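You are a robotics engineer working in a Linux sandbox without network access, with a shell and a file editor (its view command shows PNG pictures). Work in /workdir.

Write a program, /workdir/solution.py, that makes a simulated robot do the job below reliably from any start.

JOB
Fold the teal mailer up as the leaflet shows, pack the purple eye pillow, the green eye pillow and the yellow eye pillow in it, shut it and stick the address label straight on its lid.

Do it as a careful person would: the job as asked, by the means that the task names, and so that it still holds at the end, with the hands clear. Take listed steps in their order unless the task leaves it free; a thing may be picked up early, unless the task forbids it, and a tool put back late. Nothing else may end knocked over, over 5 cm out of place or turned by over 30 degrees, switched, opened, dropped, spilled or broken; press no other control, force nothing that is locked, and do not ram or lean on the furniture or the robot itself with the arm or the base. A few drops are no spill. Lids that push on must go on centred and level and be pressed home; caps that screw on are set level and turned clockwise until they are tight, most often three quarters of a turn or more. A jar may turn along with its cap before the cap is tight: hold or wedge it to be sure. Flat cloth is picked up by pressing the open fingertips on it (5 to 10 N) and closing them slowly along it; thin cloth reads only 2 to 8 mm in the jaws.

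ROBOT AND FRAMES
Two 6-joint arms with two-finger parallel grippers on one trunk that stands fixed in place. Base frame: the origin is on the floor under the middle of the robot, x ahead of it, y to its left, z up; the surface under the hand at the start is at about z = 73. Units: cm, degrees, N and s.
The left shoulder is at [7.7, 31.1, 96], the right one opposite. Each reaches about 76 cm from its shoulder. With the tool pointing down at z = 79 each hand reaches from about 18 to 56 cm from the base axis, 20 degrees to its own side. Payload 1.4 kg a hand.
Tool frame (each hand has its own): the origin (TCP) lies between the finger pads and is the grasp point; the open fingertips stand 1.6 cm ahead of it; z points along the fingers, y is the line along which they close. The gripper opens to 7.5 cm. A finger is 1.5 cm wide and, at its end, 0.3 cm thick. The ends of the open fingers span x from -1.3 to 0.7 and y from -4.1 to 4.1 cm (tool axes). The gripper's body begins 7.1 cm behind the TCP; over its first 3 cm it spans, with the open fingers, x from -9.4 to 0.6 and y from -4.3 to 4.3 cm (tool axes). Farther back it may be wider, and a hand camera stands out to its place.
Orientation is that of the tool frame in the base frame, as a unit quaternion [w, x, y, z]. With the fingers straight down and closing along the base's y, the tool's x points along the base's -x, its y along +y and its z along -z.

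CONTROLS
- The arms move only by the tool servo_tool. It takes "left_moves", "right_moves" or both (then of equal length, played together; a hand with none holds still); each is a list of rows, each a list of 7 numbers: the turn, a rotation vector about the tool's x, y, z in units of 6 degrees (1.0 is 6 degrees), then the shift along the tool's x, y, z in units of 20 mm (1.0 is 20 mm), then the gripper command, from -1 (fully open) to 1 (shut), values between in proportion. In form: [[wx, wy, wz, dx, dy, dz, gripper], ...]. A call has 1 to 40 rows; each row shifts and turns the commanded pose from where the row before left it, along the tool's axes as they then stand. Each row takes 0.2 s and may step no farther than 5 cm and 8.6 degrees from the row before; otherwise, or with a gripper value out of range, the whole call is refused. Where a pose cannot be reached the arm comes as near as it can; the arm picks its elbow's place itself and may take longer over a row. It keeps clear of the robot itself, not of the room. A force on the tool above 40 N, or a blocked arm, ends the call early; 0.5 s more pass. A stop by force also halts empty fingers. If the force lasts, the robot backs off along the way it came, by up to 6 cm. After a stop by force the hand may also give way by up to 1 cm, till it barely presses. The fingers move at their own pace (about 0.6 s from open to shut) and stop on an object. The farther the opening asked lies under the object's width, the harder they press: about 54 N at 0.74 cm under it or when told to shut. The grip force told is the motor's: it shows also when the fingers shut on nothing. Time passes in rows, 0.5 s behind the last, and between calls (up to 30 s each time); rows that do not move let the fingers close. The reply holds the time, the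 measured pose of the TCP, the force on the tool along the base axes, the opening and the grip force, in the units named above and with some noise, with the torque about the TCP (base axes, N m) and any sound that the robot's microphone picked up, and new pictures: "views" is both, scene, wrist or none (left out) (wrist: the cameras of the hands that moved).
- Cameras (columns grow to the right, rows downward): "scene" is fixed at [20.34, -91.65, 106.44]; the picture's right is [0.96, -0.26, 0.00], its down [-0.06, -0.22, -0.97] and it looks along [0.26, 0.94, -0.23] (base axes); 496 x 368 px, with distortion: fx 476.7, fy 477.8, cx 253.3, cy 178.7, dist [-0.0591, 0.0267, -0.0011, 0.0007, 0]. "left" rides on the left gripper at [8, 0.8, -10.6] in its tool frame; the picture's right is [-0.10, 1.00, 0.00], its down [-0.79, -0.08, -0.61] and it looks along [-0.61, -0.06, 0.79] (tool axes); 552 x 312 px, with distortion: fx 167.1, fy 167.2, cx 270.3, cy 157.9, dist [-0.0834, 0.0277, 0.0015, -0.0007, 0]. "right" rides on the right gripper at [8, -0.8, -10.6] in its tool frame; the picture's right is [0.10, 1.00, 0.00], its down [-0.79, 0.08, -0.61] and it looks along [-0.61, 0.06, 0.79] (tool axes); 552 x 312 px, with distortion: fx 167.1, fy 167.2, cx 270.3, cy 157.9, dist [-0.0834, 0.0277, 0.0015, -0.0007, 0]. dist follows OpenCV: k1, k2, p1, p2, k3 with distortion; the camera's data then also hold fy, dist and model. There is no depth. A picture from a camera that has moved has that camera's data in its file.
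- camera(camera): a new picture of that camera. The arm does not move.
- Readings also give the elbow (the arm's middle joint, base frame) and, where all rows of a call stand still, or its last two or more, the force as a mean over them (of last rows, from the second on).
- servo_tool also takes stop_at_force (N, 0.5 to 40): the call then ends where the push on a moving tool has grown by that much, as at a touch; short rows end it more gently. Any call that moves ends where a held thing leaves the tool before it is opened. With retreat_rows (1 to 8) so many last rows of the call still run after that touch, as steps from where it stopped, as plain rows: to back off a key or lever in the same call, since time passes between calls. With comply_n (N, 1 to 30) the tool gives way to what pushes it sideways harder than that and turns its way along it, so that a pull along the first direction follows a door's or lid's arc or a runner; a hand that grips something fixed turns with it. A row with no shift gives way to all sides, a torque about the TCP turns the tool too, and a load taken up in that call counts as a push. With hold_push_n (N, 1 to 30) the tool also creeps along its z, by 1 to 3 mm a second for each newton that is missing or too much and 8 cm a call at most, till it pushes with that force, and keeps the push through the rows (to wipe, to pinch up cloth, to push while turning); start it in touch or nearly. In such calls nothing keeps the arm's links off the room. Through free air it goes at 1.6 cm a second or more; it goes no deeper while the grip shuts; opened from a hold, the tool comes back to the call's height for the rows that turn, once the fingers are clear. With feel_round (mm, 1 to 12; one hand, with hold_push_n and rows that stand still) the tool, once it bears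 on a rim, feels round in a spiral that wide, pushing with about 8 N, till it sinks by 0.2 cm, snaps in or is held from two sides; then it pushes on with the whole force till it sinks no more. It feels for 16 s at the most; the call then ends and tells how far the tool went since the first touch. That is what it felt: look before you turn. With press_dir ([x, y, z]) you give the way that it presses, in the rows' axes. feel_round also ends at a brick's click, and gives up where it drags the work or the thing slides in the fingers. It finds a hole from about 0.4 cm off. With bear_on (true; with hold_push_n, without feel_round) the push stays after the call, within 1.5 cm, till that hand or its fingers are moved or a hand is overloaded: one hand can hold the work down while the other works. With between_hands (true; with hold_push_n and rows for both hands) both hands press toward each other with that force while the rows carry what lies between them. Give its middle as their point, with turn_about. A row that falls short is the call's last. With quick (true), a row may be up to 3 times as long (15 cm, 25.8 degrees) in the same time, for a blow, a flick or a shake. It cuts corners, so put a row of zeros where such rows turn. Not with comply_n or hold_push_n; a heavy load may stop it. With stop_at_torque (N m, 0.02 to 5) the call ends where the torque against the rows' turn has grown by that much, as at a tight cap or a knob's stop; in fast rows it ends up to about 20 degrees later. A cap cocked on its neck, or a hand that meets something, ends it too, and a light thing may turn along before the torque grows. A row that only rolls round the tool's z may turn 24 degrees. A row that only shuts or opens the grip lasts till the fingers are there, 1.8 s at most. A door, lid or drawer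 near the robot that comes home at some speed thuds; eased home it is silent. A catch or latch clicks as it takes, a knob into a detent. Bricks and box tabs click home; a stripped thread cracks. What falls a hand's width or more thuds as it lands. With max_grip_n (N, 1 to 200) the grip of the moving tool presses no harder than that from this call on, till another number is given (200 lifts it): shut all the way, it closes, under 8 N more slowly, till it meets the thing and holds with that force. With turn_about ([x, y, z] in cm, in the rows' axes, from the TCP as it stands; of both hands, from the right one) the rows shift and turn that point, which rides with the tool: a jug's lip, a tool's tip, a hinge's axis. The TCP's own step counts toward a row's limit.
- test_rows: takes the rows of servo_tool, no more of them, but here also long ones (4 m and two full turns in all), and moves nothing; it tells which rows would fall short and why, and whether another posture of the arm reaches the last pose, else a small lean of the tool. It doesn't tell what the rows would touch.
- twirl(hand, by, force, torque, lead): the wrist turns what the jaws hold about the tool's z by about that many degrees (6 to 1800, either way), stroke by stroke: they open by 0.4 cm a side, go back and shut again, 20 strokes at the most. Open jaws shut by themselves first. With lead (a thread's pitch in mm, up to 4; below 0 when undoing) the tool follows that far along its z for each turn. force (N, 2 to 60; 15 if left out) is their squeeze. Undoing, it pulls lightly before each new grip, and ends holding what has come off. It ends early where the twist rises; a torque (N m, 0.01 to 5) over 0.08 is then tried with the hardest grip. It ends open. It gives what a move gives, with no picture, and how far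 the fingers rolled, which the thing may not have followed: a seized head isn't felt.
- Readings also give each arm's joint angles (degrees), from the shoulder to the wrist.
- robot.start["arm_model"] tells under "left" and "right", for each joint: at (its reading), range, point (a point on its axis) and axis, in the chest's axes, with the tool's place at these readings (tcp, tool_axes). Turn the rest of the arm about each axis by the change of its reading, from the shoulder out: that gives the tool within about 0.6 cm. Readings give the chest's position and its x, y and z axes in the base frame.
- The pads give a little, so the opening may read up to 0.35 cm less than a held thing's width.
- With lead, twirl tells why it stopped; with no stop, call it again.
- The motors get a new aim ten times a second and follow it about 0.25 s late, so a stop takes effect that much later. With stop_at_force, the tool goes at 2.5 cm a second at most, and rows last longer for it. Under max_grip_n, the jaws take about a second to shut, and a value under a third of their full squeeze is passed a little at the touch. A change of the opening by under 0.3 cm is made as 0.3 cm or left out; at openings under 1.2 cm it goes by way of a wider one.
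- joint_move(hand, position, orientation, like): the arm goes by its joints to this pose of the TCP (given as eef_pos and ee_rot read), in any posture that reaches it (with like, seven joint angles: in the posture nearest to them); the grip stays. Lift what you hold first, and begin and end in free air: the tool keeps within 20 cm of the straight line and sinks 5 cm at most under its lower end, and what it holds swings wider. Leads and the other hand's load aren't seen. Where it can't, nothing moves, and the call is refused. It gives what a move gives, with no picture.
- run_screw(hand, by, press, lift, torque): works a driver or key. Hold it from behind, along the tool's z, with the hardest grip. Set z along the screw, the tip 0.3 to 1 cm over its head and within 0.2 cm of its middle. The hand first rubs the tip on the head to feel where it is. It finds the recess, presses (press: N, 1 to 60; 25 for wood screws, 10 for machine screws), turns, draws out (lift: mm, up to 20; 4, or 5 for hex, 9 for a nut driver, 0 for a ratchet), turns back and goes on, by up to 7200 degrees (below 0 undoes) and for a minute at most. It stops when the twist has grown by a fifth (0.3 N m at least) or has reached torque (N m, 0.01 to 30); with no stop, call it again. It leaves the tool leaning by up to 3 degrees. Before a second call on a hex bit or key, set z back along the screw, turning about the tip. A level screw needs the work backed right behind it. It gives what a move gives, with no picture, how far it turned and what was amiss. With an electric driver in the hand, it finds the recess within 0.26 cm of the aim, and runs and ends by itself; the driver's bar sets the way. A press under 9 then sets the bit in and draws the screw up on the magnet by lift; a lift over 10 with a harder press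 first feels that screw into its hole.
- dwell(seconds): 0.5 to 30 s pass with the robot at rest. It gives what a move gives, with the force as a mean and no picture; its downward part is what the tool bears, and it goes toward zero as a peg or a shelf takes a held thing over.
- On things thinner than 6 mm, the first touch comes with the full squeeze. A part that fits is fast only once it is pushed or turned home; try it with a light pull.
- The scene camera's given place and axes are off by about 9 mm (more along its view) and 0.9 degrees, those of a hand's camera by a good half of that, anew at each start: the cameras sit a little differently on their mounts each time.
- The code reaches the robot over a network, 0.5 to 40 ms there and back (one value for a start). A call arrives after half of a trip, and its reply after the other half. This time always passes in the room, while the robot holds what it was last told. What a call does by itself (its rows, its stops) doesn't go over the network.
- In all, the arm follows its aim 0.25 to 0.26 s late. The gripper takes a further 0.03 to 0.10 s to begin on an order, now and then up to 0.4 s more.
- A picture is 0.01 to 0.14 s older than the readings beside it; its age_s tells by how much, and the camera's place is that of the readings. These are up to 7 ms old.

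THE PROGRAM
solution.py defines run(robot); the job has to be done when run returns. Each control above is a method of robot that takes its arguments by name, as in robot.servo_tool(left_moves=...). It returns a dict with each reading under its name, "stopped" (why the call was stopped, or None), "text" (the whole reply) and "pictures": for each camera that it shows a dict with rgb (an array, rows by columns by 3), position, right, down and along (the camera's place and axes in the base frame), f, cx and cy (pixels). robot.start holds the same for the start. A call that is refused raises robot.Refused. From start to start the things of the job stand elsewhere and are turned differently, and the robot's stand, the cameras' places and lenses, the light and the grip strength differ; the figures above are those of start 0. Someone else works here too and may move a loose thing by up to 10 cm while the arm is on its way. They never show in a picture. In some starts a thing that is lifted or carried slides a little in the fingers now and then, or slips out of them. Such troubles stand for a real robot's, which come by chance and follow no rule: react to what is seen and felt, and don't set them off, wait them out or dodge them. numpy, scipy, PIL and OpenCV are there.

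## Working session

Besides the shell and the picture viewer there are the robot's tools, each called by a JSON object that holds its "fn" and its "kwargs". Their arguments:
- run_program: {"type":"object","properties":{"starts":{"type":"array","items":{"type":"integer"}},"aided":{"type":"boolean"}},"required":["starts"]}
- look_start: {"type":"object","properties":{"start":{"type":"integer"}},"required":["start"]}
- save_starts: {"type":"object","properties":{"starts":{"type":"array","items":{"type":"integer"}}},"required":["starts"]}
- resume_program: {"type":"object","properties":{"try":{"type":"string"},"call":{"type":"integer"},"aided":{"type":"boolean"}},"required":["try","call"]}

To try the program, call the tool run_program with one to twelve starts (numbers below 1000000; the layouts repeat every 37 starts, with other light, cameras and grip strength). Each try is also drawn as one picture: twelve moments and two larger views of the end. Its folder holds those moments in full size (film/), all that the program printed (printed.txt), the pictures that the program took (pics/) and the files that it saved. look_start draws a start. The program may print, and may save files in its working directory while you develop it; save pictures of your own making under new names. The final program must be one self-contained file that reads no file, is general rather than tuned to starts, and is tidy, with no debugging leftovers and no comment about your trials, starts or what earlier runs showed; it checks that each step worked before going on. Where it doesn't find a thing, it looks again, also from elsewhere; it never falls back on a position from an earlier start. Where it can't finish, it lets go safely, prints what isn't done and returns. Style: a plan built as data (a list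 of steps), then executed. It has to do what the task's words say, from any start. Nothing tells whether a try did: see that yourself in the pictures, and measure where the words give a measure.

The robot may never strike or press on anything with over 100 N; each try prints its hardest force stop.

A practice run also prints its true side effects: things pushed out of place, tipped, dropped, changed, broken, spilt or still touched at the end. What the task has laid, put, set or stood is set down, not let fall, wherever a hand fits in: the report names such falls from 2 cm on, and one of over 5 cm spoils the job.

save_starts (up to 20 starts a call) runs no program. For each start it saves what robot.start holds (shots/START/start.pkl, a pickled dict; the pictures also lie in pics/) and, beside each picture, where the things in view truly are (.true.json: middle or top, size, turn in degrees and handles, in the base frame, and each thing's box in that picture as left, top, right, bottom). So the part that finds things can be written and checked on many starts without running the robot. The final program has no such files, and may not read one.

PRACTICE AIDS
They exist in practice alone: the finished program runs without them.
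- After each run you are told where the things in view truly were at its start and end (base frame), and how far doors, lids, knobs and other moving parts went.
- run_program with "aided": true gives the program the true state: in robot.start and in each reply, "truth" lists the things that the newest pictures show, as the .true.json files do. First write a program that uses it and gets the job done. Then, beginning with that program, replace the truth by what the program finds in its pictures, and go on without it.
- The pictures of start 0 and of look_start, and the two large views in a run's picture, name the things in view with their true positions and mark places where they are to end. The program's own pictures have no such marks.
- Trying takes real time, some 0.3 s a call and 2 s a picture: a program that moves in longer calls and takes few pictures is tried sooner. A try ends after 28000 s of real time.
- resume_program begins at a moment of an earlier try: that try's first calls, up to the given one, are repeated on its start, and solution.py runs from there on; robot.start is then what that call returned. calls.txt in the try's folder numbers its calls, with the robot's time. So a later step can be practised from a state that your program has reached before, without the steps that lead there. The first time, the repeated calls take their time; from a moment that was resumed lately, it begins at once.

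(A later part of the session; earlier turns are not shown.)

```bash
cd /workdir; sed -n 1,330p ops.py
```

```text
import itertools
from flat import *
from lay import blocks
from box import *
N={'left':'L','right':'R'}
DOWN=np.diag([-1.,1,-1])
def ramp(x,*pairs): return np.interp(x,pairs[::2],pairs[1::2])
def crease(a,length,rest=0): return length/21*.5*np.clip(a-rest,0,.33*a+10.7)
def hover(w,up):
    """above w, with the fingers nearer to plumb"""
    z=w.R[:,2]; ax=cross(z,-EZ); return w.but(d=up*EZ,R=rv(ax*.4)@w.R,F=O3,T=O3,card=None)
class Job:
    def __init__(s,robot):
        s.b=b=Bot(robot); s.mock=b.mock; s.tag=''; s.seen=''
        if s.mock: b.watch=s.watch
        if 'box' not in b.mem:
            cal30(b); m=b.truth['teal mailer']; b.mem['box']=Box(m['centre'],m['yaw']+90)
            b.mem['blocks']=blocks(robot.start['truth'])
        s.box=b.mem['box']; s.blocks=b.mem['blocks']
    def watch(s,h,Q,w):
        b=s.b; o=OTHER[h]
        if w.card: s.box.a.update(w.card); Q=Q[-1:]
        t=worst({k:v for k,v in gaps(b.arm[h],Q,w.o,b.arm[o].balls(b.qw[o],b.way[o].o),s.standing(),w.joint,s.blocks).items() if k[0]!='q'})
        if t and t!=s.seen: print(s.tag,h,w.p.round(),{k:round(v) for k,v in (w.card or {}).items()},t)
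        s.seen=t
    def see(s,tag,cams=('scene',),hands=(),**expect):
        s.box.a.update(expect); s.tag=tag
        if s.mock: return
        s.b.state(tag,cams,hands); t=s.b.truth
        if 'teal mailer' in t and not getattr(s,'frozen',0):
            m=t['teal mailer']; s.box.c[:2]=m['centre'][:2]; s.box.yaw=m['yaw']+90
        for n,k in TRUE.items():
            if k in t: s.box.a[n]=t[k]['now']
        s.b.save()
    def ori(s,tilt=0,lean=0,roll=0):
        """fingers down; the wrist tilts along u and leans along v, and all that is turned by roll"""
        return rot(EZ,s.box.yaw+roll)@rot(EX,-lean)@rot(EY,tilt)@DOWN
    def route(s,h,q1,o):
        """joint angles that lead round the card, the things on the table and the other arm"""
        b=s.b; arm=b.arm[h]; g=OTHER[h]; q0=b.qw[h]; other=arm_balls=b.arm[g].balls(b.qw[g],b.way[g].o); card=s.standing(); tree=cKDTree(np.vstack(list(card.values()))) if card else None
        def room(Q):
            C,r,n=arm.balls(Q,o); D=[C[...,2]-r-74.,np.hypot(np.maximum(C[...,0]-16.5,0),np.maximum(C[...,2]-83.4,0))-r-1.5+9*(n>4),(np.linalg.norm(C[:,:,None]-other[0],axis=-1)-other[1]).min(-1)-r-1.5]
            D+=[k.distance(C)-r for k in s.blocks.values()]+([tree.query(C)[0]-r] if tree else []); return np.min(D,0).min(-1)
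        ends=room(np.array([q0,q1])); tcp=arm.true(np.array([q0,q1]))[0]
        def short(*qs):
            Q=np.vstack([np.linspace(a,c,int(np.abs(c-a).max()/3)+2) for a,c in zip(qs,qs[1:])]); d=np.linalg.norm(arm.true(Q)[0][:,None]-tcp,axis=-1)
            return (np.minimum((ends-.3+.2*d).min(1),2.5)-room(Q)).max()
        rng=np.random.default_rng(0); best=short(q0,q1),[]
        for i in range(160):
            if best[0]<=0: break
            via=[]
            for t in([rng.uniform(.2,.8)] if i%2 else(.1,.9)):
                p,R=arm.true(q0+t*(q1-q0)); via.append(arm.solve(p+(A(-4,3*SIDE[h],6)+rng.normal(size=3)*5)*min(.4+i/30,1.5),R))
            if arm.margin(np.array(via)).min()>3: best=min(best,(short(q0,*via,q1),via),key=lambda e:e[0])
        if best[0]>0: log('  route short by',best[0]); s.mock and print(s.tag,'route short',best[0])
        return best[1]
    def go(s,**k):
        for h,ws in k.items():
            for w in ws if isinstance(ws,list) else [ws]:
                arm=s.b.arm[h]; via=s.route(h,arm.nearest(w.point(),w.R,w.at),max(w.o or 0,s.b.way[h].o))
                s.b.move(**{h:[W(*arm.true(q),w.o,joint=True) for q in via]+[w.but(joint=True)]},speed=24,turn=45)
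    def home(s,*hands): s.go(**{h:W(A(31,SIDE[h]*33,93),DOWN) for h in hands})
    def lift(s,h,d):
        s.b.move(**{h:[s.b.way[h].but(F=O3,T=O3),s.b.way[h].but(d=d,F=O3,T=O3)]},speed=14)
    def pin(s,h,u,v,R,o=0,F=20):
        w=W(s.box.P(u,v,.3),R,o,tip()); s.go(**{h:w.but(d=12*EZ)})
        s.b.move(**{h:[w.but(d=1.2*EZ),w.but(d=.6*EZ),w,w.but(F=-F*EZ)]},speed=15)
    def prise(s,h,Hf,outf,length,R0,turns=(45,),hold=3):
        """raise a flat panel: one finger on the crease, the other on the edge"""
        b=s.b; o=min(7.5,length+1.3); x=-.2+.7*np.clip(-R0[2,0]*8,-1,1); R0=s.box.M.T@R0
        for attempt in range(3):
            H=s.box.P(*Hf); out=s.box.D(*outf); axis=cross(out,EZ); R=rot(axis,-np.degrees(.3/o))@s.box.M@R0; k=np.sign(R[:,1]@out); B=lambda o:tip(-k*(o/2+.15),x)
            w=W(H-out*(o-length-.6+.15)+.1*EZ,R,o,B(o))
            if not attempt: s.go(**{h:w.but(d=12*EZ)})
            b.move(**{h:[w.but(d=2*EZ),w.but(d=1*EZ)]},speed=15); b.settle(h,.2)
            b.move(**{h:[w,w.but(F=-13*EZ,T=-axis*.3)]},speed=4,hold=1); p=H-out*.15+.1*EZ
            for n,turn in enumerate(turns):
                b.move(**{h:W(p,R,0,B(length-.1),-13*EZ,-axis*.3*(n==0))},hold=8,max_grip_n=8)
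                got=length-.2 if s.mock else b.last[h+'_opening']; p=b.point(h,B(got)); log('  pinch',got,length,p-H)
                if got<length-1.5: break
                if s.mock: b.r.o[h]=got
                b.move(**{h:W(p,rot(axis,14)@R,0,B(got),-14*EZ)},turn=20)
                if not s.mock and b.last[h+'_opening']<got-.8: log('  slipped'); break
                b.move(**{h:W(p,rot(axis,turn)@R,0,B(got),-14*EZ)},turn=20); b.wait(hold)
                if not s.mock and b.last[h+'_opening']<got-1.5: log('  slipped'); break
                p=p-out*.3; b.move(**{h:W(p,b.way[h].R,7.5,B(7.5),-4*EZ)},hold=1,max_grip_n=200)
                b.move(**{h:[W(p,R,7.5,B(7.5),-4*EZ)]+[W(p,R,7.5,B(7.5),-12*EZ)]*(n<len(turns)-1)})
            else: s.lift(h,6*EZ); s.see('prised'); return
            b.move(**{h:b.way[h].but(d=2*EZ,F=O3,T=O3)}); b.move(**{h:w.but(d=4*EZ)},max_grip_n=200); s.see('again')
        raise RuntimeError('no prise')
    def room(s,h,ws,other=None,card=True):
        b=s.b; arm=b.arm[h]; g={}; keep=dict(s.box.a); o=OTHER[h]
        ob=b.arm[o].balls(b.arm[o].solve(other.point(),other.R),other.o) if other else None
        for w in ws:
            s.box.a.update(w.card or {})
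            for k,v in gaps(arm,arm.solve(w.point(),w.R),w.o,ob,s.standing() if card else None,False,s.blocks).items(): g[k]=min(g.get(k,9),v)
        s.box.a.update(keep); return g
    def standing(s): return {n:c for n,c in s.box.cloud().items() if c[:,2].max()>74}
    def choose(s,h,make,*choices,**kw):
        best=None
        for c in itertools.product(*choices):
            g=s.room(h,make(*c),**kw); m=min(g.values())
            if best is None or m>best[0]+.1: best=m,c,g
            if m>.2: break
        log('  choose',s.tag,best[1],worst(best[2])); return best[1]
    def touch(s,h,w):
        """how far under the point w the table is felt"""
        b=s.b; b.move(**{h:[w.but(d=1.3*EZ),w.but(d=.3*EZ),w.but(F=-3*EZ)]},speed=10,hold=1); d=(b.point(h,w.at)-w.p)[2]; log('  touch',d); return d*EZ
    def handle(s,h):
        """take the raised inner wall by its faces"""
        b=s.b; k=SIDE[h]; out=s.box.D(0,k); s.tag='handle'
        def make(up,tilt,u):
            w=W(s.box.P(u,k*17.9,.15)+3*(out*cosd(up)+EZ*sind(up)),s.ori(tilt,k*(90-up)),3.6,tip()); return [w.but(d=4*out),w]
        a,w=make(*s.choose(h,make,(45,55),(-15,-25,0,-35,12,25),(0,-4.5,4.5),card=False)); s.go(**{h:a.but(d=9*EZ)})
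        b.move(**{h:[a,w]}); b.move(**{h:w.but(o=0)},hold=3,max_grip_n=200); s.see('handle',hands=[h])
    def shift(s,h,x,y):
        b=s.b; w=b.way[h]; r=rot(EZ,-s.box.yaw); t=A(x,y,73)
        b.move(**{h:w.but(p=t+r@(w.p-s.box.c),R=r@w.R)},speed=5,turn=12); s.box.c[:]=t; s.box.yaw=0; s.see('moved',hands=[h])
    def let_go(s,h):
        b=s.b; k=SIDE[h]; out=s.box.D(0,k); w=b.way[h].but(o=3.6,F=O3)
        b.move(**{h:w},hold=1); b.move(**{h:[w.but(d=4*out),w.but(d=4*out+9*EZ)]})
    def lid_at(s,a,rest=0,o=None,out=0,du=None):
        D=s.box.D; e=D(cosd(a),0,sind(a)); n=lambda a:D(sind(a),0,-cosd(a)); r=ramp(a,8,12,25,9,100,9,135,9.8); o=(.7 if a<60 else 2.5) if o is None else o
        z=D(ramp(a,10,-.2,40,-.25,70,-.3,90,-.3,115,-.12,145,-.1) if du is None else du,1,ramp(a,10,.4,25,.3,60,.25,90,.3,115,.35,145,.42))
        return W(s.box.P(6.65,ramp(a,8,10.5,25,8.6,70,8.6,100,8.9),.15)+r*e+.3*n(a)+out*unit(z),frame(-z,y=n(a-ramp(a,90,0,115,15))),o,tip(o/2+.15),-n(a)*crease(a,21,rest)/r,card={'back':a})
    def side_pin(s,h,u,tilt=-12):
        k=SIDE[h]; w=W(s.box.P(u,k*9.2,.3),s.ori(tilt,k*50),0,tip()); s.go(**{h:w.but(d=12*EZ)})
        s.b.move(**{h:[w.but(d=1.2*EZ),w.but(d=.6*EZ),w,w.but(F=-20*EZ)]},speed=15)
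    def fold_back(s):
        b=s.b; P=s.box.P; s.tag='back'; s.side_pin('right',-3.5)
        w=s.lid_at(3,o=3).but(p=P(19,16.7,.4),F=O3,card=None); s.go(left=w.but(d=10*EZ))
        b.move(left=[w,w.but(p=P(19,11,.4))],speed=6)
        b.move(left=s.lid_at(8),hold=3)
        b.move(left=[s.lid_at(a) for a in(16,25,35,45,55)],speed=6)
        b.move(left=[s.lid_at(a) for a in range(66,147,10)],speed=8); s.see('over',('scene',),HANDS)
        b.move(left=[s.lid_at(x,rest=70) for x in (115,100,85,70)],speed=8); s.off_lid(68); s.lift('right',12*EZ); s.see('back',back=69)
    def round_lid(s,a):
        """open fingers on either side of the lid, and clear of its wing"""
        w=s.lid_at(a,180,0,du=0); w=w.but(o=6,at=tip(1.1),card=None); return [w.but(d=s.box.D(0,8,2.4)),w]
    def off_lid(s,a): far,w=s.round_lid(a); s.b.move(left=w,hold=1); s.b.move(left=far)
    def on_lid(s,a): far,w=s.round_lid(a); s.go(left=far); s.b.move(left=w)
    def carry(s,x,y):
        b=s.b; s.tag='carry'; s.on_lid(80); w=s.lid_at(81,180,0,du=0); b.move(left=w.but(o=2.5,at=tip(.9))); b.move(left=w,hold=2,max_grip_n=200); s.lift('right',12*EZ); s.see('held',hands=['left']); s.shift('left',x,y); s.off_lid(80); s.see('set')
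    def wall_at(s,a,rest=0,F=0,out=0):
        """shut fingers behind the lid, later behind the back wall itself"""
        D=s.box.D; r=ramp(a,80,10,90,9.5,102,8,115,5.3); n=D(sind(a),0,-cosd(a))
        return W(s.box.P(6.65,ramp(a,80,9,102,8)+out,.15)+r*D(cosd(a),0,sind(a))+.45*n,s.ori(ramp(a,80,62,115,40,140,20),ramp(a,60,12,75,5,115,-15,140,-10),ramp(a,80,75,140,62)),0,tip(),-n*(F+crease(a,21,rest)/r),card={'back':a})
    def behind(s,a):
        w=s.wall_at(a,180).but(card=None); far=s.wall_at(a,180,out=8).but(card=None); return [far,w]
    def press_back(s):
        b=s.b; s.tag='press'; s.pin('right',-5.2,-14.8,s.ori(5,-35),F=22); way=s.behind(59); s.go(left=way[0])
        b.move(left=way[1:]+[s.wall_at(a,72) for a in range(70,141,10)],speed=8); s.see('140',('scene','left'),HANDS)
        for a,F in((148,5),(152,11),(156,16)): b.move(left=s.wall_at(a,0,F),speed=4); s.see(str(a),('scene','left'),hands=['left'])
        b.move(left=[s.wall_at(a,90) for a in range(145,75,-13)]+s.behind(72)[::-1],speed=9); s.see('pressed',back=80)
    def tap(s):
        b=s.b; s.tag='tap'; s.on_lid(73); b.move(left=[s.lid_at(a,75,6,du=0) for a in(88,100,85)]); s.off_lid(79); s.see('tapped',back=80)
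    def tab_at(s,a,o=0,out=0,toe=30):
        Ra=s.box.M@rot(EY,a); e=-Ra[:,0]; d=Ra@A(0,cosd(toe),sind(toe)); psi=ramp(a,0,0,20,12,45,25,70,33)
        return W(s.box.P(-6.65,10.5+out,.15)+3.6*e+2.2*d,frame(-(d*cosd(psi)+e*sind(psi)),y=Ra@A(0,sind(toe),-cosd(toe))),o,tip(),Ra[:,2]*crease(a,21)/3.4*(o==0),card={'front':a})
    def front(s):
        b=s.b; P=s.box.P; s.tag='front'
        s.prise('left',(-9.5,10.5),(0,1),6.02,s.ori(0),(40,),2); s.box.a['fearL']=13
        s.go(left=s.tab_at(0,2.2,5).but(d=7*EZ)); s.pin('right',0.5,-6,s.ori(-22,-25),F=24)
        b.move(left=[s.tab_at(0,2.2,5),s.tab_at(0,2.2)]); b.move(left=s.tab_at(0),hold=4,max_grip_n=15); s.see('tab',hands=HANDS)
        b.move(left=[s.tab_at(a) for a in range(10,71,10)],speed=5); b.wait(3); s.see('raised',hands=HANDS)
        b.move(left=[s.tab_at(35).but(F=O3)]); b.move(left=[s.tab_at(35,3),s.tab_at(35,3,5).but(d=1.5*EZ)],max_grip_n=200); s.see('let go')
        b.move(left=hover(b.way['left'],9),speed=14); s.box.a.update(front=33)
    def clamp(s,h,v):
        """stand on the base behind the front wall and shut: the wall comes upright between the fingers"""
        b=s.b; k=SIDE[h]; s.tag='clamp'
        def at(o,F=14,u=-6.1): return W(s.box.P(u,k*v,.3),s.ori(-20,-k*2*(o<1),-k*90),o,tip(k*o/2),-F*EZ)
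        w=at(7.5,0,-5.9); s.go(**{h:w.but(d=12*EZ)}); b.move(**{h:[w.but(d=4.5*EZ),w.but(d=1*EZ),w,w.but(F=-14*EZ)]},speed=14)
        b.move(**{h:[at(o) for o in np.linspace(6.8,1.9,8)]+[at(0,20,-6.65)]},hold=4,max_grip_n=200); s.accept(h); s.see('clamped',hands=[h],front=86)
    def ear_at(s,h,j,e,rest=0,r=4.3,z=3.3):
        k=SIDE[h]; n=('bear' if j>0 else 'fear')+N[h]; R,t=s.box.frames(**{n:e})[n]
        ori=s.ori(ramp(e,-20,8,10,0,60,-25,100,-35,150,-42),k*ramp(e,0,50,100,32,165,22),k*ramp(e,20,0,60,15)) if j>0 else s.ori(ramp(e,100,0,150,10),k*ramp(e,100,20,150,30),k*30)
        return W(t+R@A(j*(6.65+z),k*(10.5+r),ramp(e,-26,-1.7,0,-1.15,60,-.7)),ori,0,tip(),R[:,2]*crease(e,6,rest)/r,card={n:e})
    def ear(s,h,j):
        b=s.b; s.tag='ear'; n=('bear' if j>0 else 'fear')+N[h]; k=SIDE[h]; top=165 if j>0 else 152
        w=s.ear_at(h,j,-26).but(card=None,F=O3); far=w.but(d=s.box.D(0,k*4.5,1.5) if j>0 else 5*EZ); s.go(**{h:hover(far,7 if j>0 else 3)})
        b.move(**{h:[far,w]+[s.ear_at(h,j,e) for e in np.linspace(-10,top,13)]},speed=7); s.see('ear over',hands=[h])
        s.lift(h,s.box.D(-j*1.5,0,7)); s.see('ear',**{n:88})
    def accept(s,h): b=s.b; w=b.way[h]; d=b.point(h,w.at)-w.p; b.move(**{h:w.but(d=d*A(1,1,0))})
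    def pitched(s,w,a):
        c=s.box.P(6.65,0); r=rot(s.box.D(0,1),a); return w.but(p=c+r@(w.p-c),R=r@w.R,F=-1.5*EZ)
    def roll_at(s,h,a,B,d,lean,o=None,u=1.5):
        """the inner finger on the inner wall, d from its crease; with no opening given, the outer finger bears the outer wall"""
        k=SIDE[h]; e=lambda a:A(cosd(a),sind(a)); t=ramp(B,0,0,40,9,100,16,150,25,180,70); g=a+B; n=e(g+90)
        arm=6.53*e(a)+.68*e(a+t)+d*e(g); p=A(10.8,.15)+arm-.33*n; F=n*crease(a,13)/max(arm@e(g),8)
        if a>80: F=A(ramp(g,140,-1.5,180,-2,255,-1),min(n[1]*(crease(B-t,13)/d+.7),-.5))
        if o is None: o=max((.15-(p-A(10.8,.15))@e(a-90))/(e(-lean)@e(a-90))-.15,.9)
        return W(s.box.P(u,k*p[0],p[1]),s.ori(ramp(g,205,-33,255,-42),k*lean),o,tip(-k*(o/2+.15)),s.box.D(0,k*F[0],F[1]),card={'outer'+N[h]:a,'top'+N[h]:t,'inner'+N[h]:B-t})
    def tipped(s,h,a):
        """the holding hand's pose with the far side of the box raised by a degrees"""
        w=s.b.way[h]; k=SIDE[h]; c=s.box.P(0,k*10.8); r=rot(s.box.D(-k,0),a); return w.but(p=c+r@(w.p-c),R=r@w.R,F=-3*EZ)
    def roll(s,h,scoop=False):
        b=s.b; P=s.box.P; k=SIDE[h]; s.tag='roll'; at=lambda *a:s.roll_at(h,*a); C=('scene',); g=OTHER[h]; held=b.way[g]
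        w=W(P(0,k*25.7,.8),s.ori(-33,k*(50 if scoop else 36)),0,tip()); s.go(**{h:hover(w,9)})
        if scoop: b.move(**{g:[held.but(F=-3*EZ),s.tipped(g,7)]},turn=15)
        b.move(**{h:[w,w.but(p=P(0,k*22.6,.8))]}); s.see('under',hands=HANDS)
        b.move(**{g:[held.but(F=-3*EZ),held],h:[at(10,12,4.8,48,0),at(14,14,4.8,50,0)]},turn=15)
        b.move(**{h:[at(25,19,4.8,50,0),at(40,24,4.8,50,0),at(54,31,4.8,50,4),at(70,45,4.8,50,7.5)]},speed=8); s.see('up',C,hands=[h])
        b.move(**{h:[at(84,62,4.8,50),at(91,85,4.8,36)]},speed=5); s.see('level',C,hands=[h])
        b.move(**{h:[at(91,115,4.8,20)]},speed=5); s.see('205',C,hands=[h])
        b.move(**{h:[at(91,145,4.6,8)]},speed=5); s.see('235',C,hands=[h])
        s.latch(h)
    def latch(s,h):
        b=s.b; P=s.box.P; k=SIDE[h]; C=('scene',); n=b.clicks; at=lambda o,z:W(P(1.9,k*11,z),s.ori(-44),o,tip(k*o/2))
        b.move(**{h:[at(2.6,3.2),at(1.7,3.5),at(0,3.8).but(p=P(1.9,k*10.5,3.8))]},hold=4,max_grip_n=35,speed=2); s.see('shut',C,hands=[h])
        w=W(P(-4.3,k*10.46,7.2),s.ori(-47),1.3,A(.6,0,-7.1)); b.move(**{h:[b.way[h].but(o=1.3)]},hold=1); b.move(**{h:w},speed=4); s.see('eased',C,hands=[h]); w=w.but(o=0,F=-20*EZ)
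        for i in range(3):
            if b.clicks>n or s.mock: break
            b.move(**{h:[w.but(o=b.way[h].o)]},hold=1); b.move(**{h:w.but(o=1.3)},hold=2); s.see('eased',C,hands=[h])
            if b.clicks==n: b.move(**{h:w},hold=4); s.see('shut',C,hands=[h])
        b.move(**{h:w.but(d=.8*EZ,o=b.way[h].o,F=O3)}); b.move(**{h:w.but(d=.8*EZ,o=2.5,F=O3)},hold=2,max_grip_n=200); s.see('open',C,hands=[h])
    def hold_wall(s,h):
        b=s.b; w=W(s.box.P(1.5,SIDE[h]*10.46,1.0),s.ori(-38),2.5,tip()); b.move(**{h:[w.but(d=1*EZ),w]}); b.move(**{h:w.but(o=0,F=-8*EZ)},hold=3,max_grip_n=200); s.see('held',hands=[h])
    def both_ears(s,h,a):
        """pinch the tips of both ears and draw them down to the base: that holds both walls upright"""
        b=s.b; k=SIDE[h]; s.tag='ears'
        def at(a,o=0,F=0,dv=0): return W(s.box.on('bear'+N[h],7.85,k*15.6,back=a,**{'bear'+N[h]:90})+s.box.D(0,k*dv),s.ori(ramp(a,70,-52,91,-40)),o,tip(),-F*EZ,card={'back':a})
        w=at(a,5,dv=.5); s.go(**{h:w.but(d=s.box.D(-2,0,9))}); b.move(**{h:[w.but(d=s.box.D(-1,0,4)),w]}); b.settle(h,.2); s.see('round',('scene',h),[h])
        b.move(**{h:at(a,1.3)},hold=2); b.move(**{h:at(a)},hold=6,max_grip_n=8); s.see('pinched',hands=[h])
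        for x in np.linspace(a,91,4)[1:]: b.move(**{h:at(x,F=4)},speed=3,hold=1); s.see('drawn',hands=[h])
        b.move(**{h:at(91,F=18).but(d=-.4*EZ)},speed=3,hold=1); s.see('down',hands=[h])
        b.move(**{h:b.way[h].but()},hold=3,max_grip_n=200); s.see('tight',('scene',h),[h],back=91)
    def wing_back(s,h):
        """the wing that was raised for the finger is pushed flat again, out of the side wall's way"""
        b=s.b; k=SIDE[h]; n='wing'+N[h]; s.tag='wing'
        def at(a): return W(s.box.on(n,20,k*13.7,.6,**{n:a}),s.ori(-40,k*25),0,tip(x=-.9),card={n:a})
        w=at(48).but(card=None); s.go(**{h:w.but(d=s.box.D(-2,k*2,2))}); b.move(**{h:[w,at(10),at(-15),at(-45)]},speed=6); s.see('wing over',hands=[h]); b.move(**{h:[at(0),w.but(d=s.box.D(-1,k*2))]}); s.see('wing',**{n:0})
    def off_wall(s,h):
        b=s.b; w=b.way[h].but(o=2.5,F=O3); b.move(**{h:b.way[h].but(F=O3)}); b.move(**{h:w},hold=1,max_grip_n=200); b.move(**{h:w.but(d=s.box.D(-4,0,9))},speed=14)
    def pack(s,c,yaw,v):
        b=s.b; h='left'; s.tag='pack'; k=np.sign(v); at=tip(x=-.2)
        def make(lean,twist,tilt,flip): w=W(A(c[0],c[1],73.35+3*abs(sind(lean))),rot(EZ,yaw+90+flip+twist-s.box.yaw)@s.ori(tilt,lean),7.5,at); return [w,w.but(d=4*EZ)]
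        keep=dict(s.blocks); [s.blocks.pop(n) for n in keep if n.startswith('pillow') and np.linalg.norm(keep[n].c[:2]-c[:2])<6]
        ch=s.choose(h,make,(0,8,-8),(0,15,-15),(-24,-35),(0,180)); w,_=make(*ch); up=w.but(d=8*EZ); via=W(s.box.P(-3,17,12),s.ori(-24),None,at)
        s.go(left=up); s.see('over',('left',)); b.move(left=[w.but(d=2*EZ),w]); b.settle(h,.2)
        b.move(left=w.but(o=0),hold=6,max_grip_n=12); s.see('gripped',('scene','left'),[h]); b.move(left=up.but(o=0),speed=14); s.see('lifted',('scene','left'),[h])
        if s.mock: b.r.o[h]=5.3
        put=W(s.box.P(.4,v,.75+.5*abs(k)),s.ori(ch[2],-k*11),0,at); over=put.but(d=s.box.D(-1.5,-k*1.5,9))
        s.go(left=over); b.move(left=[put.but(d=s.box.D(0,-k*1,6.5)),put.but(d=s.box.D(0,-k*.6,3)),put],speed=8); s.see('in',('scene','left'),[h])
        b.move(left=put.but(o=6.3),hold=2); b.move(left=over.but(o=6.3),max_grip_n=200); s.see('packed',('left',),[h])
        if not s.mock: log([(t['centre'],t['yaw'],t['tilt']) for t in b.pillows])
    def grip(s,h,n,u,v,psi,o,lift=0,up=1,**card):
        """fingers from the side on both faces of a panel of the lid; lift: how far the front finger stands off"""
        k=SIDE[h]; R,t=s.box.frames(**card)[n]; return W(t+R@A(u,k*v,lift),R@frame((-sind(psi),-k*cosd(psi),0),x=-EX*up),o,tip(),card=card)
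    def slide(s,h,x,y):
        b=s.b; s.tag='slide'; w=W(s.box.P(-1,SIDE[h]*10.46,3),s.ori(-42),2.6,tip()); s.go(**{h:w.but(d=s.box.D(-1.5,0,6))}); b.move(**{h:w}); b.move(**{h:w.but(o=0)},hold=3,max_grip_n=200)
        s.shift(h,x,y); b.move(**{h:b.way[h].but(F=-10*EZ)})
    def fold_tuck(s):
        b=s.b; s.tag='tuck'; h='left'
        def at(a,o=0,v=6.8): return s.grip(h,'tuck',29.3,v,15,o,up=-1,tuck=a).but(T=s.box.D(0,-1)*crease(a,19)/100*(o==0))
        s.go(left=at(0,3,12)); b.move(left=at(0,3)); b.settle(h,.2); b.move(left=at(0),hold=4,max_grip_n=200)
        b.move(left=[at(a) for a in(15,30,45,60,75,90,104)],turn=25); s.see('104',hands=[h]); s.check_room('right')
        b.move(left=[at(a) for a in(85,70)]+[at(52).but(T=O3)]); b.move(left=[at(52,2.5),at(52,2.5,13)]); s.see('tuck',tuck=52)
    def side(s,h,lid,w,v):
        """one finger behind the lid, the other w in front of it"""
        return s.grip(h,'lid',20.6+(h=='right'),v,15+2*(h=='right'),w+.8,w/2-.4,lid=lid,**{'wing'+N[h]:max(50,np.degrees(np.arctan2(w,v-9.7)))})
    def lid_grip(s,h,a,share=1.,other=None):
        """the lid between the fingers, with its hinge pressed down"""
        w=s.grip(h,'lid',20.6+(h=='right'),6.6,15+2*(h=='right'),0,.15,lid=a); F=-5*EZ; T=cross(s.box.P(6.65,SIDE[h]*7,6.65)-w.p,F)+s.box.D(0,-1)*crease(a,19)
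        if other: F=F-other.F; T=T-cross(other.p-w.p,other.F)
        return w.but(F=F*share,T=T*share/100)
    def fold_wing(s,h,top=78,r=4.2):
        b=s.b; s.tag='wing'; n='wing'+N[h]; g=OTHER[h]; held=b.way[g]; go=lambda w,**k:b.move(**{h:w},**k); a=max(3,s.box.a[n]); rest=.48*top
        at=lambda a,o=0,v=11.8:s.grip(h,n,20.3,v,32,o,**{n:a}).but(T=SIDE[h]*EZ*-crease(a,12)/100*(o==0))
        s.go(**{h:at(a,3.5,17.5)}); go(at(a,3.5)); go(at(a),hold=4,max_grip_n=20); go([at(a) for a in np.linspace(15,top,5)],turn=25)
        go(at(rest).but(T=O3)); go([at(rest,2.5),at(rest,2.5,17)],max_grip_n=200); s.see('wing',**{n:rest})
        def at(a): r=ramp(a,40,2.7,90,3.7,120,4); return s.side(h,0,r*sind(a)+.15,9.7+r*cosd(a)+.15*sind(a)).but(F=s.box.D(0,-SIDE[h])*crease(a+4,12,rest)/r*sind(a))
        s.go(**{h:s.side(h,0,1.7,16.5)})
        for way in((rest,48,60,75,90,105,120,135,150,160),):
            ws=[at(a) for a in way]; b.move(**{h:ws,g:[held.but(F=held.F-w.F,T=held.T-cross(w.p-held.p,w.F)/100) for w in ws]},speed=5); s.see(str(way[-1]),hands=HANDS)
        b.move(**{h:s.lid_grip(h,0,0),g:held},hold=4); go(s.lid_grip(h,0,1.6*(h=='left')),max_grip_n=200); s.see('flat',hands=HANDS,**{n:175})
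        if not s.mock and not .4<b.last[h+'_opening']<1.1: raise RuntimeError('missed')
    def lower(s):
        b=s.b; s.tag='lower'; s.frozen=1; b.move(left=[s.lid_grip('left',a) for a in(0,10,20,30,45,58)],turn=20); s.see('low',hands=['left'])
    def off_side(s,h,a):
        free=lambda w,v:s.side(h,a,w,v).but(card=None); w=2 if a<60 else .9; s.b.move(**{h:free(w,6.6)},hold=1); s.b.move(**{h:[free(w,9),free(w,14)]},speed=5); s.see('off',hands=HANDS,**{'wing'+N[h]:90})
    def shut(s):
        b=s.b; s.tag='shut'; rest=49
        def at(lid,a,r=4.4,w=-.9):
            R,t=s.box.frames(lid=lid,tuck=a)['tuck']; return W(t+R@A(26.1+r,6.8,w),s.ori(ramp(a,50,-25,100,-48),-22),0,tip(),R[:,2]*crease(a,19,rest)/r,card=dict(lid=lid,tuck=a))
        def both(*way,**k): b.move(left=[s.lid_grip('left',w.card['lid'],1,w) for w in way],right=list(way),**k)
        s.go(right=at(58,25).but(card=None))
        both(*[at(58,a) for a in(45,60,75,90,100,108)],speed=5); s.see('pushed',hands=HANDS)
        both(*[at(a,108,r) for a,r in((63,4.2),(67,3.5),(71,2.7))],speed=3); s.see('in',hands=HANDS)
        w=b.way['right']; b.move(left=s.lid_grip('left',71),right=w.but(d=s.box.D(-2.5,0,1),F=O3)); s.see('let',hands=['left'])
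        s.lift('right',s.box.D(-1,-2,9)); w=W(s.box.P(6,-1,6.9),s.ori(-15,-20),0,tip()); s.go(right=w.but(d=8*EZ)); b.move(right=[w.but(d=2*EZ),w,w.but(F=-20*EZ)]); s.see('pinned',hands=HANDS)
        s.off_side('left',71); s.lift('right',8*EZ); s.frozen=0; s.see('free')
    def press_lid(s):
        b=s.b; w=W(s.box.P(-5,0,6.85),s.ori(-10),0,tip()); s.go(right=w.but(d=7*EZ)); b.move(right=[w.but(d=3*EZ),w],speed=4); s.see('down',hands=['right'])
        b.move(right=w.but(F=-15*EZ),hold=3); s.see('pressed',hands=['right']); s.lift('right',8*EZ); b.wait(5); s.see('shut',('scene','right'))
    def check_room(s,h):
        if s.mock: print(s.tag,'holder',worst(gaps(s.b.arm[h],s.b.qw[h],0,None,s.standing()),1.5))
```

```bash
cd /workdir; cat box.py flat.py ex.py mock.py lay.py cam.py solution.py lg.sh crop.py; tail -25 runs/075_start30/calls.txt; ls runs | tail -3; ls runs/075_start30/pics | tail -12
```

```text
from core import *
T=.15
def mirror(half): return half+[(u,-v) for u,v in half[::-1]]
def make():
    P={'base':(None,None,None,mirror([(-6.65,10.8),(6.65,10.8)])),
       'front':('base',(-6.65,0),(-1,0),mirror([(-6.65,10.5),(-13.12,10.5)])),
       'back':('base',(6.65,0),(1,0),mirror([(6.65,10.5),(13.16,10.5)])),
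       'lid':('back',(13.16,0),(1,0),mirror([(13.16,9.7),(26.1,9.7)])),
       'tuck':('lid',(26.1,0),(1,0),mirror([(26.1,9.3),(30.3,9.1),(31.28,8.67),(31.88,7.6)]))}
    for s,n in((1,'L'),(-1,'R')):
        m=lambda pts,k=1:[(k*u,s*v) for u,v in pts]
        ear=[(6.9,10.5),(6.9,16.1),(7.3,16.52),(11.3,16.52),(12.78,14.1),(12.92,10.5)]
        P['fear'+n]=('front',(0,s*10.5),(0,s),m(ear,-1)); P['bear'+n]=('back',(0,s*10.5),(0,s),m(ear))
        P['outer'+n]=('base',(0,s*10.8),(0,s),m([(-6.8,10.8),(-6.8,17.33),(6.8,17.33),(6.8,10.8)]))
        P['top'+n]=('outer'+n,(0,s*17.33),(0,s),m([(-6.8,17.33),(-6.8,18.01),(6.8,18.01),(6.8,17.33)]))
        P['inner'+n]=('top'+n,(0,s*18.01),(0,s),m([(-6.43,18.01),(-6.18,24.27),(6.18,24.27),(6.43,18.01)]))
        P['wing'+n]=('lid',(0,s*9.7),(0,s),m([(13.3,9.7),(14.3,11.88),(16.5,13.82),(18.7,15.04),(23.3,15.04),(25.2,9.7)]))
    return P
PANELS=make()
TRUE={'front':'front wall','back':'back wall','lid':'lid','tuck':'tuck flap'}
for n,w in(('L','left'),('R','right')): TRUE.update({'fear'+n:w+' front ear','bear'+n:w+' back ear','outer'+n:w+' outer wall','top'+n:w+' wall top','inner'+n:w+' inner wall','wing'+n:w+' lid wing'})
class Box:
    def __init__(s,c,yaw): s.c=np.array([c[0],c[1],73.]); s.yaw=yaw; s.a={n:0. for n in PANELS}
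    @property
    def M(s): return rot(EZ,s.yaw)
    def P(s,u,v,z=0): return s.c+s.M@A(u,v,z)
    def D(s,u,v,z=0): return s.M@A(u,v,z)
    def frames(s,**over):
        """for each panel (R,t): flat (u,v,height over the card's middle) to the base frame"""
        a={**s.a,**over}; F={}
        for n,(par,H,out,poly) in PANELS.items():
            if par is None: F[n]=(s.M,s.c+T*EZ); continue
            R,t=F[par]; r=rot(A(out[1],-out[0],0),a[n]); H=A(*H,0); F[n]=(R@r,t+R@(H-r@H))
        return F
    def on(s,n,u,v,w=0,**over): R,t=s.frames(**over)[n]; return t+R@A(u,v,w)
    def cloud(s,step=.7):
        out={}
        for n,(R,t) in s.frames().items():
            if n not in GRID:
                p=np.array(PANELS[n][3],np.float32); lo,hi=p.min(0),p.max(0)
                g=[(u,v) for u in np.linspace(lo[0],hi[0],int((hi[0]-lo[0])/step)+2) for v in np.linspace(lo[1],hi[1],int((hi[1]-lo[1])/step)+2) if cv2.pointPolygonTest(p,(float(u),float(v)),True)>-.1]
                GRID[n]=np.c_[np.array(g),np.zeros(len(g))]
            out[n]=t+GRID[n]@R.T
        return out
GRID={}
from core import *
from fit import fitpose,samples
from tips import mount,findtips,tri
H=[(-13.12,1.0),(-13.12,10.4),None,(-12.92,10.7),(-12.78,14.1),(-11.3,16.5),(-7.3,16.5),None,(-6.43,18.1),(-6.18,24.27),(-4.9,24.27),None,(-2.2,24.27),(2.2,24.27),None,(4.9,24.27),(6.18,24.27),(6.43,18.1),None,(7.3,16.53),(11.3,16.53),(12.78,14.1),(12.86,12.2),None,(14.3,11.88),(16.5,13.82),(18.7,15.04),(23.3,15.04),(25.13,9.9),None,(26.2,9.3),(30.3,9.1),(31.28,8.67),(31.88,7.6),(31.88,0)]
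P2,N2=samples(H)
def cal30(b):
    """dev only: the calibration of start 30"""
    X={'right':[-0.71,-0.36,1.01,-0.6,-1.63,2.61,-0.18,0,0,-0.82,0.11,0.08,0.14,0.01,-0.48,0.06,-0.67,-0.08,-0.35,0.27,-0.69,-0.88,-0.62,0.03],'left':[0.51,0.15,0.27,1.97,-1.32,-3.03,-0.11,0.05,-0.04,-0.33,-0.15,-0.02,1.31,-0.13,-0.51,0.22,-0.75,-0.06,-0.48,0.05,-0.49,-0.67,-0.21,0.1]}
    d=pickle.load(open('/workdir/shots/30/start.pkl','rb'))
    for h in HANDS:
        a=b.arm[h]; a.x=np.array(X[h]); a.x[:6]+=a.x[18:]*(A(30,40,95,40,90,0)-np.array(pickle.load(open("/workdir/shots/0/start.pkl","rb"))["arm_model"][h]["at"])[[0,1,3,4,5,6]])/57
        mp,mR=mount(d['pictures'][h],np.array(d[h+'_eef_pos']),quat(d[h+'_ee_rot']))
        t={'right':A(-.08,.14,2.5),'left':A(.55,.03,1.13)}[h]; b.mount[h]=(A(.6,0,1.55)-(t-mp)*7.95/7.74,mR); b.sync(h)
def locate(b,h,c,M,use=True):
    if type(b.r).__name__=='Mock': return
    pic=b.look(h); p,R=b.pose(h); mp,mR=b.mount[h]
    Rc,pc,n,res=fitpose(pic,M.T@R@mR,M.T@(p+R@mp-c),P2,N2,(10,6,4,3))
    R2=M@Rc@mR.T; p2=c+M@pc-R2@mp; log('  locate',h,n,res,p2-p,np.degrees(logR(R2@R.T)))
    if use and n>40: a=b.arm[h]; a.dp=a.dp+p2-p; a.dR=R2@R.T@a.dR; b.rebase(h)
from core import *
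from box import *
ST=pickle.load(open('/workdir/shots/30/start.pkl','rb')); ARM={h:Arm(ST,h) for h in HANDS}
POSES=[(34,0),(34,-8),(34,8),(31,0),(37,0)]
def score(h,ws,box=None,other=None,fingers=False,skip=()):
    g={}
    for w in ws:
        cloud=None
        if box is not None:
            if w.card: box.a.update(w.card)
            cloud={n:c for n,c in box.cloud().items() if c[:,2].max()>74 and n not in skip}
        a=ARM[h]; ob=None if other is None else ARM[OTHER[h]].balls(ARM[OTHER[h]].solve(other.point(),other.R),other.o or 0)
        for k,v in gaps(a,a.solve(w.point(),w.R),w.o or 0,ob,cloud,fingers).items(): g[k]=min(g.get(k,9),v)
    return g
def show(tag,gs): print(tag,' | '.join(worst(g) or 'ok' for g in gs))
"""Kinematic dry run of solution.py: reach and clearance only."""
import sys,json,pickle,runpy,os
sys.path.insert(0,'/workdir')
from core import *
class Mock:
    class Refused(Exception): pass
    def __init__(s,n,last=None):
        s.start=pickle.load(open(f'/workdir/shots/{n}/start.pkl','rb')); s.arm={h:Arm(s.start,h) for h in HANDS}
        if last: s.start.update(last)
        s.start['truth']=sum([json.load(open(f'/workdir/shots/{n}/pics/000_{c}.true.json'))['things'] for c in('scene','left','right')],[])
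        s.c={h:(np.array(s.start[h+'_eef_pos']),quat(s.start[h+'_ee_rot'])) for h in HANDS}; s.o={h:s.start[h+'_opening'] for h in HANDS}; s.t=0; s.n=0
    def reply(s):
        r=dict(stopped=None,text='',clock=round(s.t,1),truth=s.start['truth'],pictures=s.start['pictures'])
        for h,(p,R) in s.c.items():
            x=Rot.from_matrix(R).as_quat(); r.update({h+'_eef_pos':list(p),h+'_ee_rot':[x[3],*x[:3]],h+'_ft_force':[0,0,0],h+'_opening':s.o[h],h+'_grip_force':0})
        return r
    def camera(s,camera): return s.reply()
    def dwell(s,seconds): s.t+=seconds; return s.reply()
    def servo_tool(s,left_moves=None,right_moves=None,**k):
        s.n+=1
        for h,m in(('left',left_moves),('right',right_moves)):
            for w in np.array(m or []):
                p,R=s.c[h]; assert np.linalg.norm(w[3:6])*2<=5 and np.linalg.norm(w[:3])*6<=8.6
                s.c[h]=(p+R@w[3:6]*2,R@rv(np.radians(w[:3]*6)));s.o[h]=(1-w[6])*3.75
        s.t+=.5+.2*len(left_moves or right_moves); return s.reply()
if __name__=='__main__':
    os.makedirs('/tmp/mock',exist_ok=True); os.chdir('/tmp/mock'); last=None
    if len(sys.argv)>2: 
        d=glob.glob('/workdir/runs/'+sys.argv[2]+'*')[0]; t=[float(l.split()[1]) for l in open(d+'/calls.txt') if l.split()[0]==sys.argv[3]][0]
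        last=min(pickle.load(open(d+'/state2.pkl','rb')),key=lambda e:abs(e['last']['clock']-t))['last']
    m=Mock(int(sys.argv[1]),last)
    try: runpy.run_path('/workdir/solution.py')['run'](m)
    except RuntimeError as e: print(e); os.system('tail -2 log.txt')
    print('dry run:',m.n,'calls',round(m.t),'s')
import json,numpy as np,cv2
from core import *
from flat import H
def things(n):
    T=[]
    for c in('scene','left','right'):
        for t in json.load(open(f'/workdir/shots/{n}/pics/000_{c}.true.json'))['things']:
            if not any(t['name']==u['name'] and t.get('centre')==u.get('centre') for u in T): T.append(t)
    return T
if __name__=='__main__':
    s=2.4; tiles=[]
    for n in range(37):
        im=np.full((int(80*s),int(130*s),3),255,np.uint8); px=lambda p:np.int32(np.c_[(68-np.array(p)[:,1])*s,(88-np.array(p)[:,0])*s])
        T=things(n); cv2.line(im,*map(tuple,px([[16.5,40],[16.5,-40]])),(0,0,0),2)
        for t in T:
            if 'size' not in t or 'centre' not in t: continue
            c=np.array(t['centre'][:2]); R=rot(EZ,t['yaw'])[:2,:2]
            if t['name']=='teal mailer':
                h=np.array([p for p in H if p]); h=np.r_[h,h[::-1]*[1,-1]]; cv2.fillPoly(im,[px(c+h@rot(EZ,t['yaw']+90)[:2,:2].T)],(170,170,0)); m=t
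            else:
                q=np.array([[1,1],[1,-1],[-1,-1],[-1,1]])*np.array(t['size'][:2])/2
                cv2.fillPoly(im,[px(c+q@R.T)],{'eye pillow':(200,0,200),'address label':(0,0,255),'label feeder':(90,90,90)}.get(t['name'],(0,160,255)))
                if t['name']=='address label': cv2.polylines(im,[px(c+(np.array([[6,6],[6,-6],[-6,-6],[-6,6]])+[0,3.8])@R.T)],True,(0,0,0))
                if t['name']=='foam insert':
                    e=c[0]-16.5; cv2.line(im,*map(tuple,px([[e,68],[e,-62]])),(0,120,0),1); cv2.line(im,*map(tuple,px([[e+50,20],[e+50,-30]])),(0,120,0),1)
        cv2.putText(im,f"{n} {m['centre'][:2]} {m['yaw']+90:.0f}",(3,12),0,.42,(0,0,0)); cv2.rectangle(im,(0,0),im.shape[1::-1],(0,0,0)); tiles.append(im)
    tiles+=[tiles[0]*0]*5
    cv2.imwrite('v/a.png',np.vstack([np.hstack(tiles[i*6:i*6+6]) for i in range(7)]))
def blocks(T):
    B={}
    for t in T:
        if t['name']=='eye pillow': B['pillow%d'%len(B)]=Block(t['centre'],t['yaw'],t['size'],0)
        if t['name']=='address label':
            B['label']=Block(t['centre'],t['yaw'],(6,9,.3)); B['feeder']=Block(A(*t['centre'][:2],76.75)+rot(EZ,t['yaw'])@A(0,3.8,0),t['yaw'],(12,12,7.5))
        if t['name']=='foam insert': B['foam']=Block(t['centre'],t['yaw'],t['size'])
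    return B
import numpy as np, cv2, json
def KD(c): return np.array([[c['f'],0,c['cx']],[0,c['fy'],c['cy']],[0,0,1.]]),np.array(c['dist'],float)
def CR(c): return np.column_stack([c['right'],c['down'],c['along']])
def ray(c,px):
    K,D=KD(c); n=cv2.undistortPointsIter(np.array(px,float).reshape(-1,1,2),K,D,None,None,(3,50,1e-9)).reshape(-1,2)
    return np.c_[n,np.ones(len(n))]@CR(c).T
def onplane(c,px,z):
    d=ray(c,px);p=np.array(c['position']); return p+d*((z-p[2])/d[:,2])[:,None]
def proj(c,P,R=None,p=None):
    R=CR(c) if R is None else R; p=np.array(c['position']) if p is None else p
    X=(np.asarray(P,float)-p)@R; x=X[...,0]/X[...,2];y=X[...,1]/X[...,2];r=x*x+y*y;k1,k2,p1,p2,k3=c['dist']
    f=1+r*(k1+r*(k2+r*k3))
    return np.stack([c['f']*(x*f+2*p1*x*y+p2*(r+2*x*x))+c['cx'],c['fy']*(y*f+p1*(r+2*y*y)+2*p2*x*y)+c['cy']],-1)
def ortho(c,x0,x1,y0,y1,z=73.2,s=10,T=None):
    """top view: image up = +x, image left = +y"""
    X,Y=np.meshgrid(np.arange(x1,x0,-1/s),np.arange(y1,y0,-1/s),indexing='ij')
    P=np.stack([X,Y,np.full_like(X,z)],-1)
    if T is not None: P=P@T[1].T+T[0]
    uv=proj(c,P).astype(np.float32); uv[((P-np.array(c['position']))@np.array(c['along']))<1]=-9
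    return cv2.remap(c['rgb'],uv[...,0],uv[...,1],cv2.INTER_CUBIC)
import sys; sys.path.insert(0,'/workdir')
from ops import *
def run(robot):
    s=Job(robot); b=s.b; s.see('start')
    try: s.fold_wing('left'); s.off_wall('right'); s.fold_wing('right'); s.off_side('right',0); s.lower(); s.shut(); s.press_lid()
    except RuntimeError as e: log(e)
#!/bin/bash
d=$(ls -d /workdir/runs/* | tail -1); tail -${1:-30} $d/log.txt | grep -v settle | sed -E "s/ q \[.*//; s/  */ /g; s/, 73.1\]/]/; ${2:+s/ ($2)=-?[0-9]+//g}" | cut -c1-170; tail -1 $d/calls.txt
import cv2,numpy as np,sys,glob
d=sorted(glob.glob('/workdir/runs/'+(sys.argv[1] if sys.argv[1]!='.' else '')+'*'))[-1]; fs=sorted(glob.glob(d+'/pics/*.png')); k=float(sys.argv[2]); cols=int(sys.argv[3]); T=[]
for n in sys.argv[4:]:
    f=fs[int(n)]; im=cv2.imread(f)
    if 'scene' in f: im=im[80:340,90:420]
    else: im=cv2.resize(im[:,78:474],(330,260),interpolation=cv2.INTER_AREA)
    im=cv2.resize(im,None,fx=k,fy=k,interpolation=cv2.INTER_CUBIC); cv2.putText(im,n,(5,18),0,.6,(0,255,255),2); T.append(im)
T+=[T[0]*0]*(-len(T)%cols); cv2.imwrite('/workdir/v/a.png',np.vstack([np.hstack(T[i:i+cols]) for i in range(0,len(T),cols)]))
441 593.8 s servo_tool
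442 596.5 s servo_tool
443 596.5 s camera
444 597.9 s servo_tool
445 597.9 s camera
446 598.9 s servo_tool
447 598.9 s camera
448 600.4 s servo_tool
449 603.4 s servo_tool
450 606.2 s servo_tool
451 606.2 s camera
452 607.1 s servo_tool
453 609.3 s servo_tool
454 609.3 s camera
455 610.9 s servo_tool
456 610.9 s camera
457 612.2 s servo_tool
458 614.6 s servo_tool
459 614.6 s camera
460 616.5 s servo_tool
461 616.5 s camera
462 618.5 s servo_tool
463 624.0 s dwell
464 624.0 s camera
465 624.0 s camera
073_start30
074_start30
075_start30
524_scene.json
524_scene.png
526_scene.json
526_scene.png
529_scene.json
529_scene.png
531_scene.json
531_scene.png
534_scene.json
534_scene.png
535_right.json
535_right.png
```

View /workdir/start0/pics/000_scene.png

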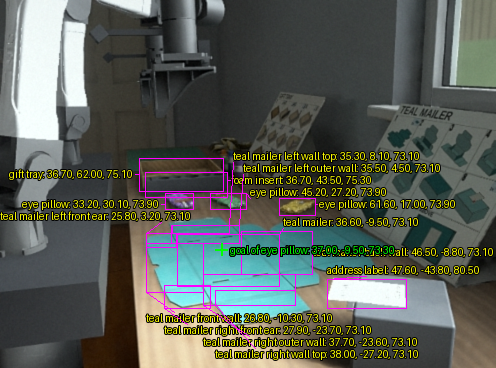

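```bash
cd /workdir; ./lg.sh 40 '[lr](fe|be|iw|ow|wt)'; sed -n 425,441p runs/075_start30/calls.txt | tr '\n' ';'; python3 crop.py 075 1.3 3 -10 -9 -8 -7 -6 -2
```

```text
[wing] t=573.0 n=5 [48.2, 0.2] -87.0 0 llwg=172 rlwg=37 tf=49
[160] t=579.7 n=6 [48.3, 0.2, 73.2] -86.0 0 llwg=172 rlwg=157 tf=49
 left err [-0.23 -0.13 -0.58] [ 0.3 0.1 -0.5] push [-0.2 0.2 -6.5] o 0.55 55.7
 right err [-0.39 0.13 -0.71] [0.1 1.8 0.2] push [0.9 1.8 0.5] o 2.3 0.0
[flat] t=582.2 n=7 [48.2, 0.2, 73.2] -87.0 0 llwg=172 rlwg=172 tf=49
 left err [-0.13 0.09 -0.56] [ 0.3 0.3 -0. ] push [-0.3 1. -6.7] o 0.55 55.6
 right err [-0.46 0.3 -0.74] [0.1 0.8 0.6] push [ 0.3 -1.6 1.3] o 0.67 55.8
[off] t=585.2 n=8 [48.2, 0.2] -86.0 0 bw=90 llwg=172 rlwg=95 tf=49
 left err [-0.12 0.08 -0.56] [ 0.3 0.3 -0.1] push [-0.3 1. -6.7] o 0.55 55.7
 right err [-0.05 -0.07 -0.38] [0.2 0.5 0.2] push [ 0.2 -0.4 0.5] o 2.76 0.1
[low] t=589.6 n=9 [48.6, 0.3, 73.4] -83.0 1 bw=91 fw=90 llwg=172 l=57 rlwg=95 tf=49
 left err [-0.03 0.11 -0.62] [0.4 1. 0.2] push [-1.3 0.6 -4.8] o 0.55 55.9
[pushed] t=596.5 n=10 [48.4, 0.4, 73.3] -84.0 1 bw=91 fw=90 llwg=172 l=59 rlwg=95 tf=100
 left err [-0.28 0.04 -0.77] [0.5 1.1 0. ] push [-5.4 -0. -4.2] o 0.57 55.7
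 right err [ 0.19 -0.21 -0.15] [ 0.2 0.1 -0.4] push [ 5. 0.9 -1.5] o 0.0 43.0
 near limit left [47. 7. 82.] [0. 2.3] [ 13. 49. 139. -86. 32. -78.]
 near limit left [47. 7. 82.] [0. 3.9] [ 13. 50. 139. -86. 32. -83.]
[in] t=597.9 n=11 [48.3, 0.4, 73.3] -84.0 1 bw=91 fw=90 llwg=172 l=63 rlwg=95 tf=101
 left err [-0.3 -0.16 0.13] [ 1.3 6.3 -1.5] push [-6.8 -1.2 -7. ] o 0.6 56.1
 right err [0.36 0.19 0.61] [ 1.4 -0.4 -0.3] push [ 8.3 1.5 -1.9] o 0.0 43.8
 near limit left [47. 7. 82.] [0. 3.8] [ 13. 50. 139. -86. 32. -83.]
[let] t=598.9 n=12 [48.1, 0.3, 73.4] -85.0 2 bw=90 fw=85 llwg=172 l=65 rlwg=95 tf=95
 left err [-0.07 -0.07 0.34] [ 1.7 4. -1.6] push [ 0.7 -0.9 -6.9] o 0.6 55.6
 !! stopped in row 9 (right hand): the arm was blocked; the commanded pose is now the measured one
[pinned] t=606.2 n=13 [48.3, 0.5, 73.3] -84.0 1 bw=90 llwg=172 l=65 rlwg=95 tf=55
 left err [0. 0. 0.] [0. 0. 0.] push [0. 0. 0.] o 0.57 56.3
 right err [0. 0. 0.] [0. 0. 0.] push [0. 0. 0.] o 0.0 43.2
 near limit left [47. 7. 82.] [0. 3.4] [ 13. 49. 138. -86. 32. -82.]
 near limit left [47. 9. 82.] [0. 3.] [ 9. 49. 140. -86. 28. -83.]
[off] t=609.3 n=14 [47.4, 7.2, 73.2] -84.0 0 bw=91 llwg=155 l=65 rlwg=95 tf=55
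 left err [-0.35 -0.18 -0.27] [ 1.6 0. -1.2] push [-0.8 1.6 0.3] o 1.7 1.7
 right err [-0.29 -0.11 -0.13] [-0.4 0.7 0. ] push [ 0.5 0.3 -0.1] o 0.0 42.7
[free] t=610.9 n=15 [47.4, 7.2] -85.0 0 bw=91 fw=89 llwg=155 l=65 rlwg=95 tf=55
 near limit right [42. 7. 87.] [0. 2.5] [46. 65. 24. 80. 98. 37.]
[down] t=614.6 n=16 [47.8, 7.4] -84.0 0 bw=91 fw=89 llwg=171 l=76 rlwg=95 tf=55
 right err [-1.06 -0.16 1.99] [-0.7 1. 0.2] push [ 2.3 1.3 -5.9] o 0.0 43.0
[pressed] t=616.5 n=17 [49.8, 7.6] -81.0 0 bw=91 fw=89 llwg=169 l=78 rlwg=95 tf=60
 right err [-3.16 -1.58 -3.48] [-5.2 6.5 0.5] push [ 1.9 -0.2 -6.2] o 0.0 43.0
 near limit right [42. 7. 88.] [0. 3.3] [46. 64. 24. 81. 98. 37.]
[shut] t=624.0 n=19 [50.3, 7.6] -80.0 0 bw=91 fw=89 llwg=148 l=70 rlwg=95 tf=55
465 624.0 s camera
425 565.2 s servo_tool;426 569.8 s servo_tool;427 571.5 s servo_tool;428 573.0 s servo_tool;429 573.0 s camera;430 575.8 s servo_tool;431 579.7 s servo_tool;432 579.7 s camera;433 581.5 s servo_tool;434 582.2 s servo_tool;435 582.2 s camera;436 583.1 s servo_tool;437 585.2 s servo_tool;438 585.2 s camera;439 589.6 s servo_tool;440 589.6 s camera;441 593.8 s servo_tool;
```

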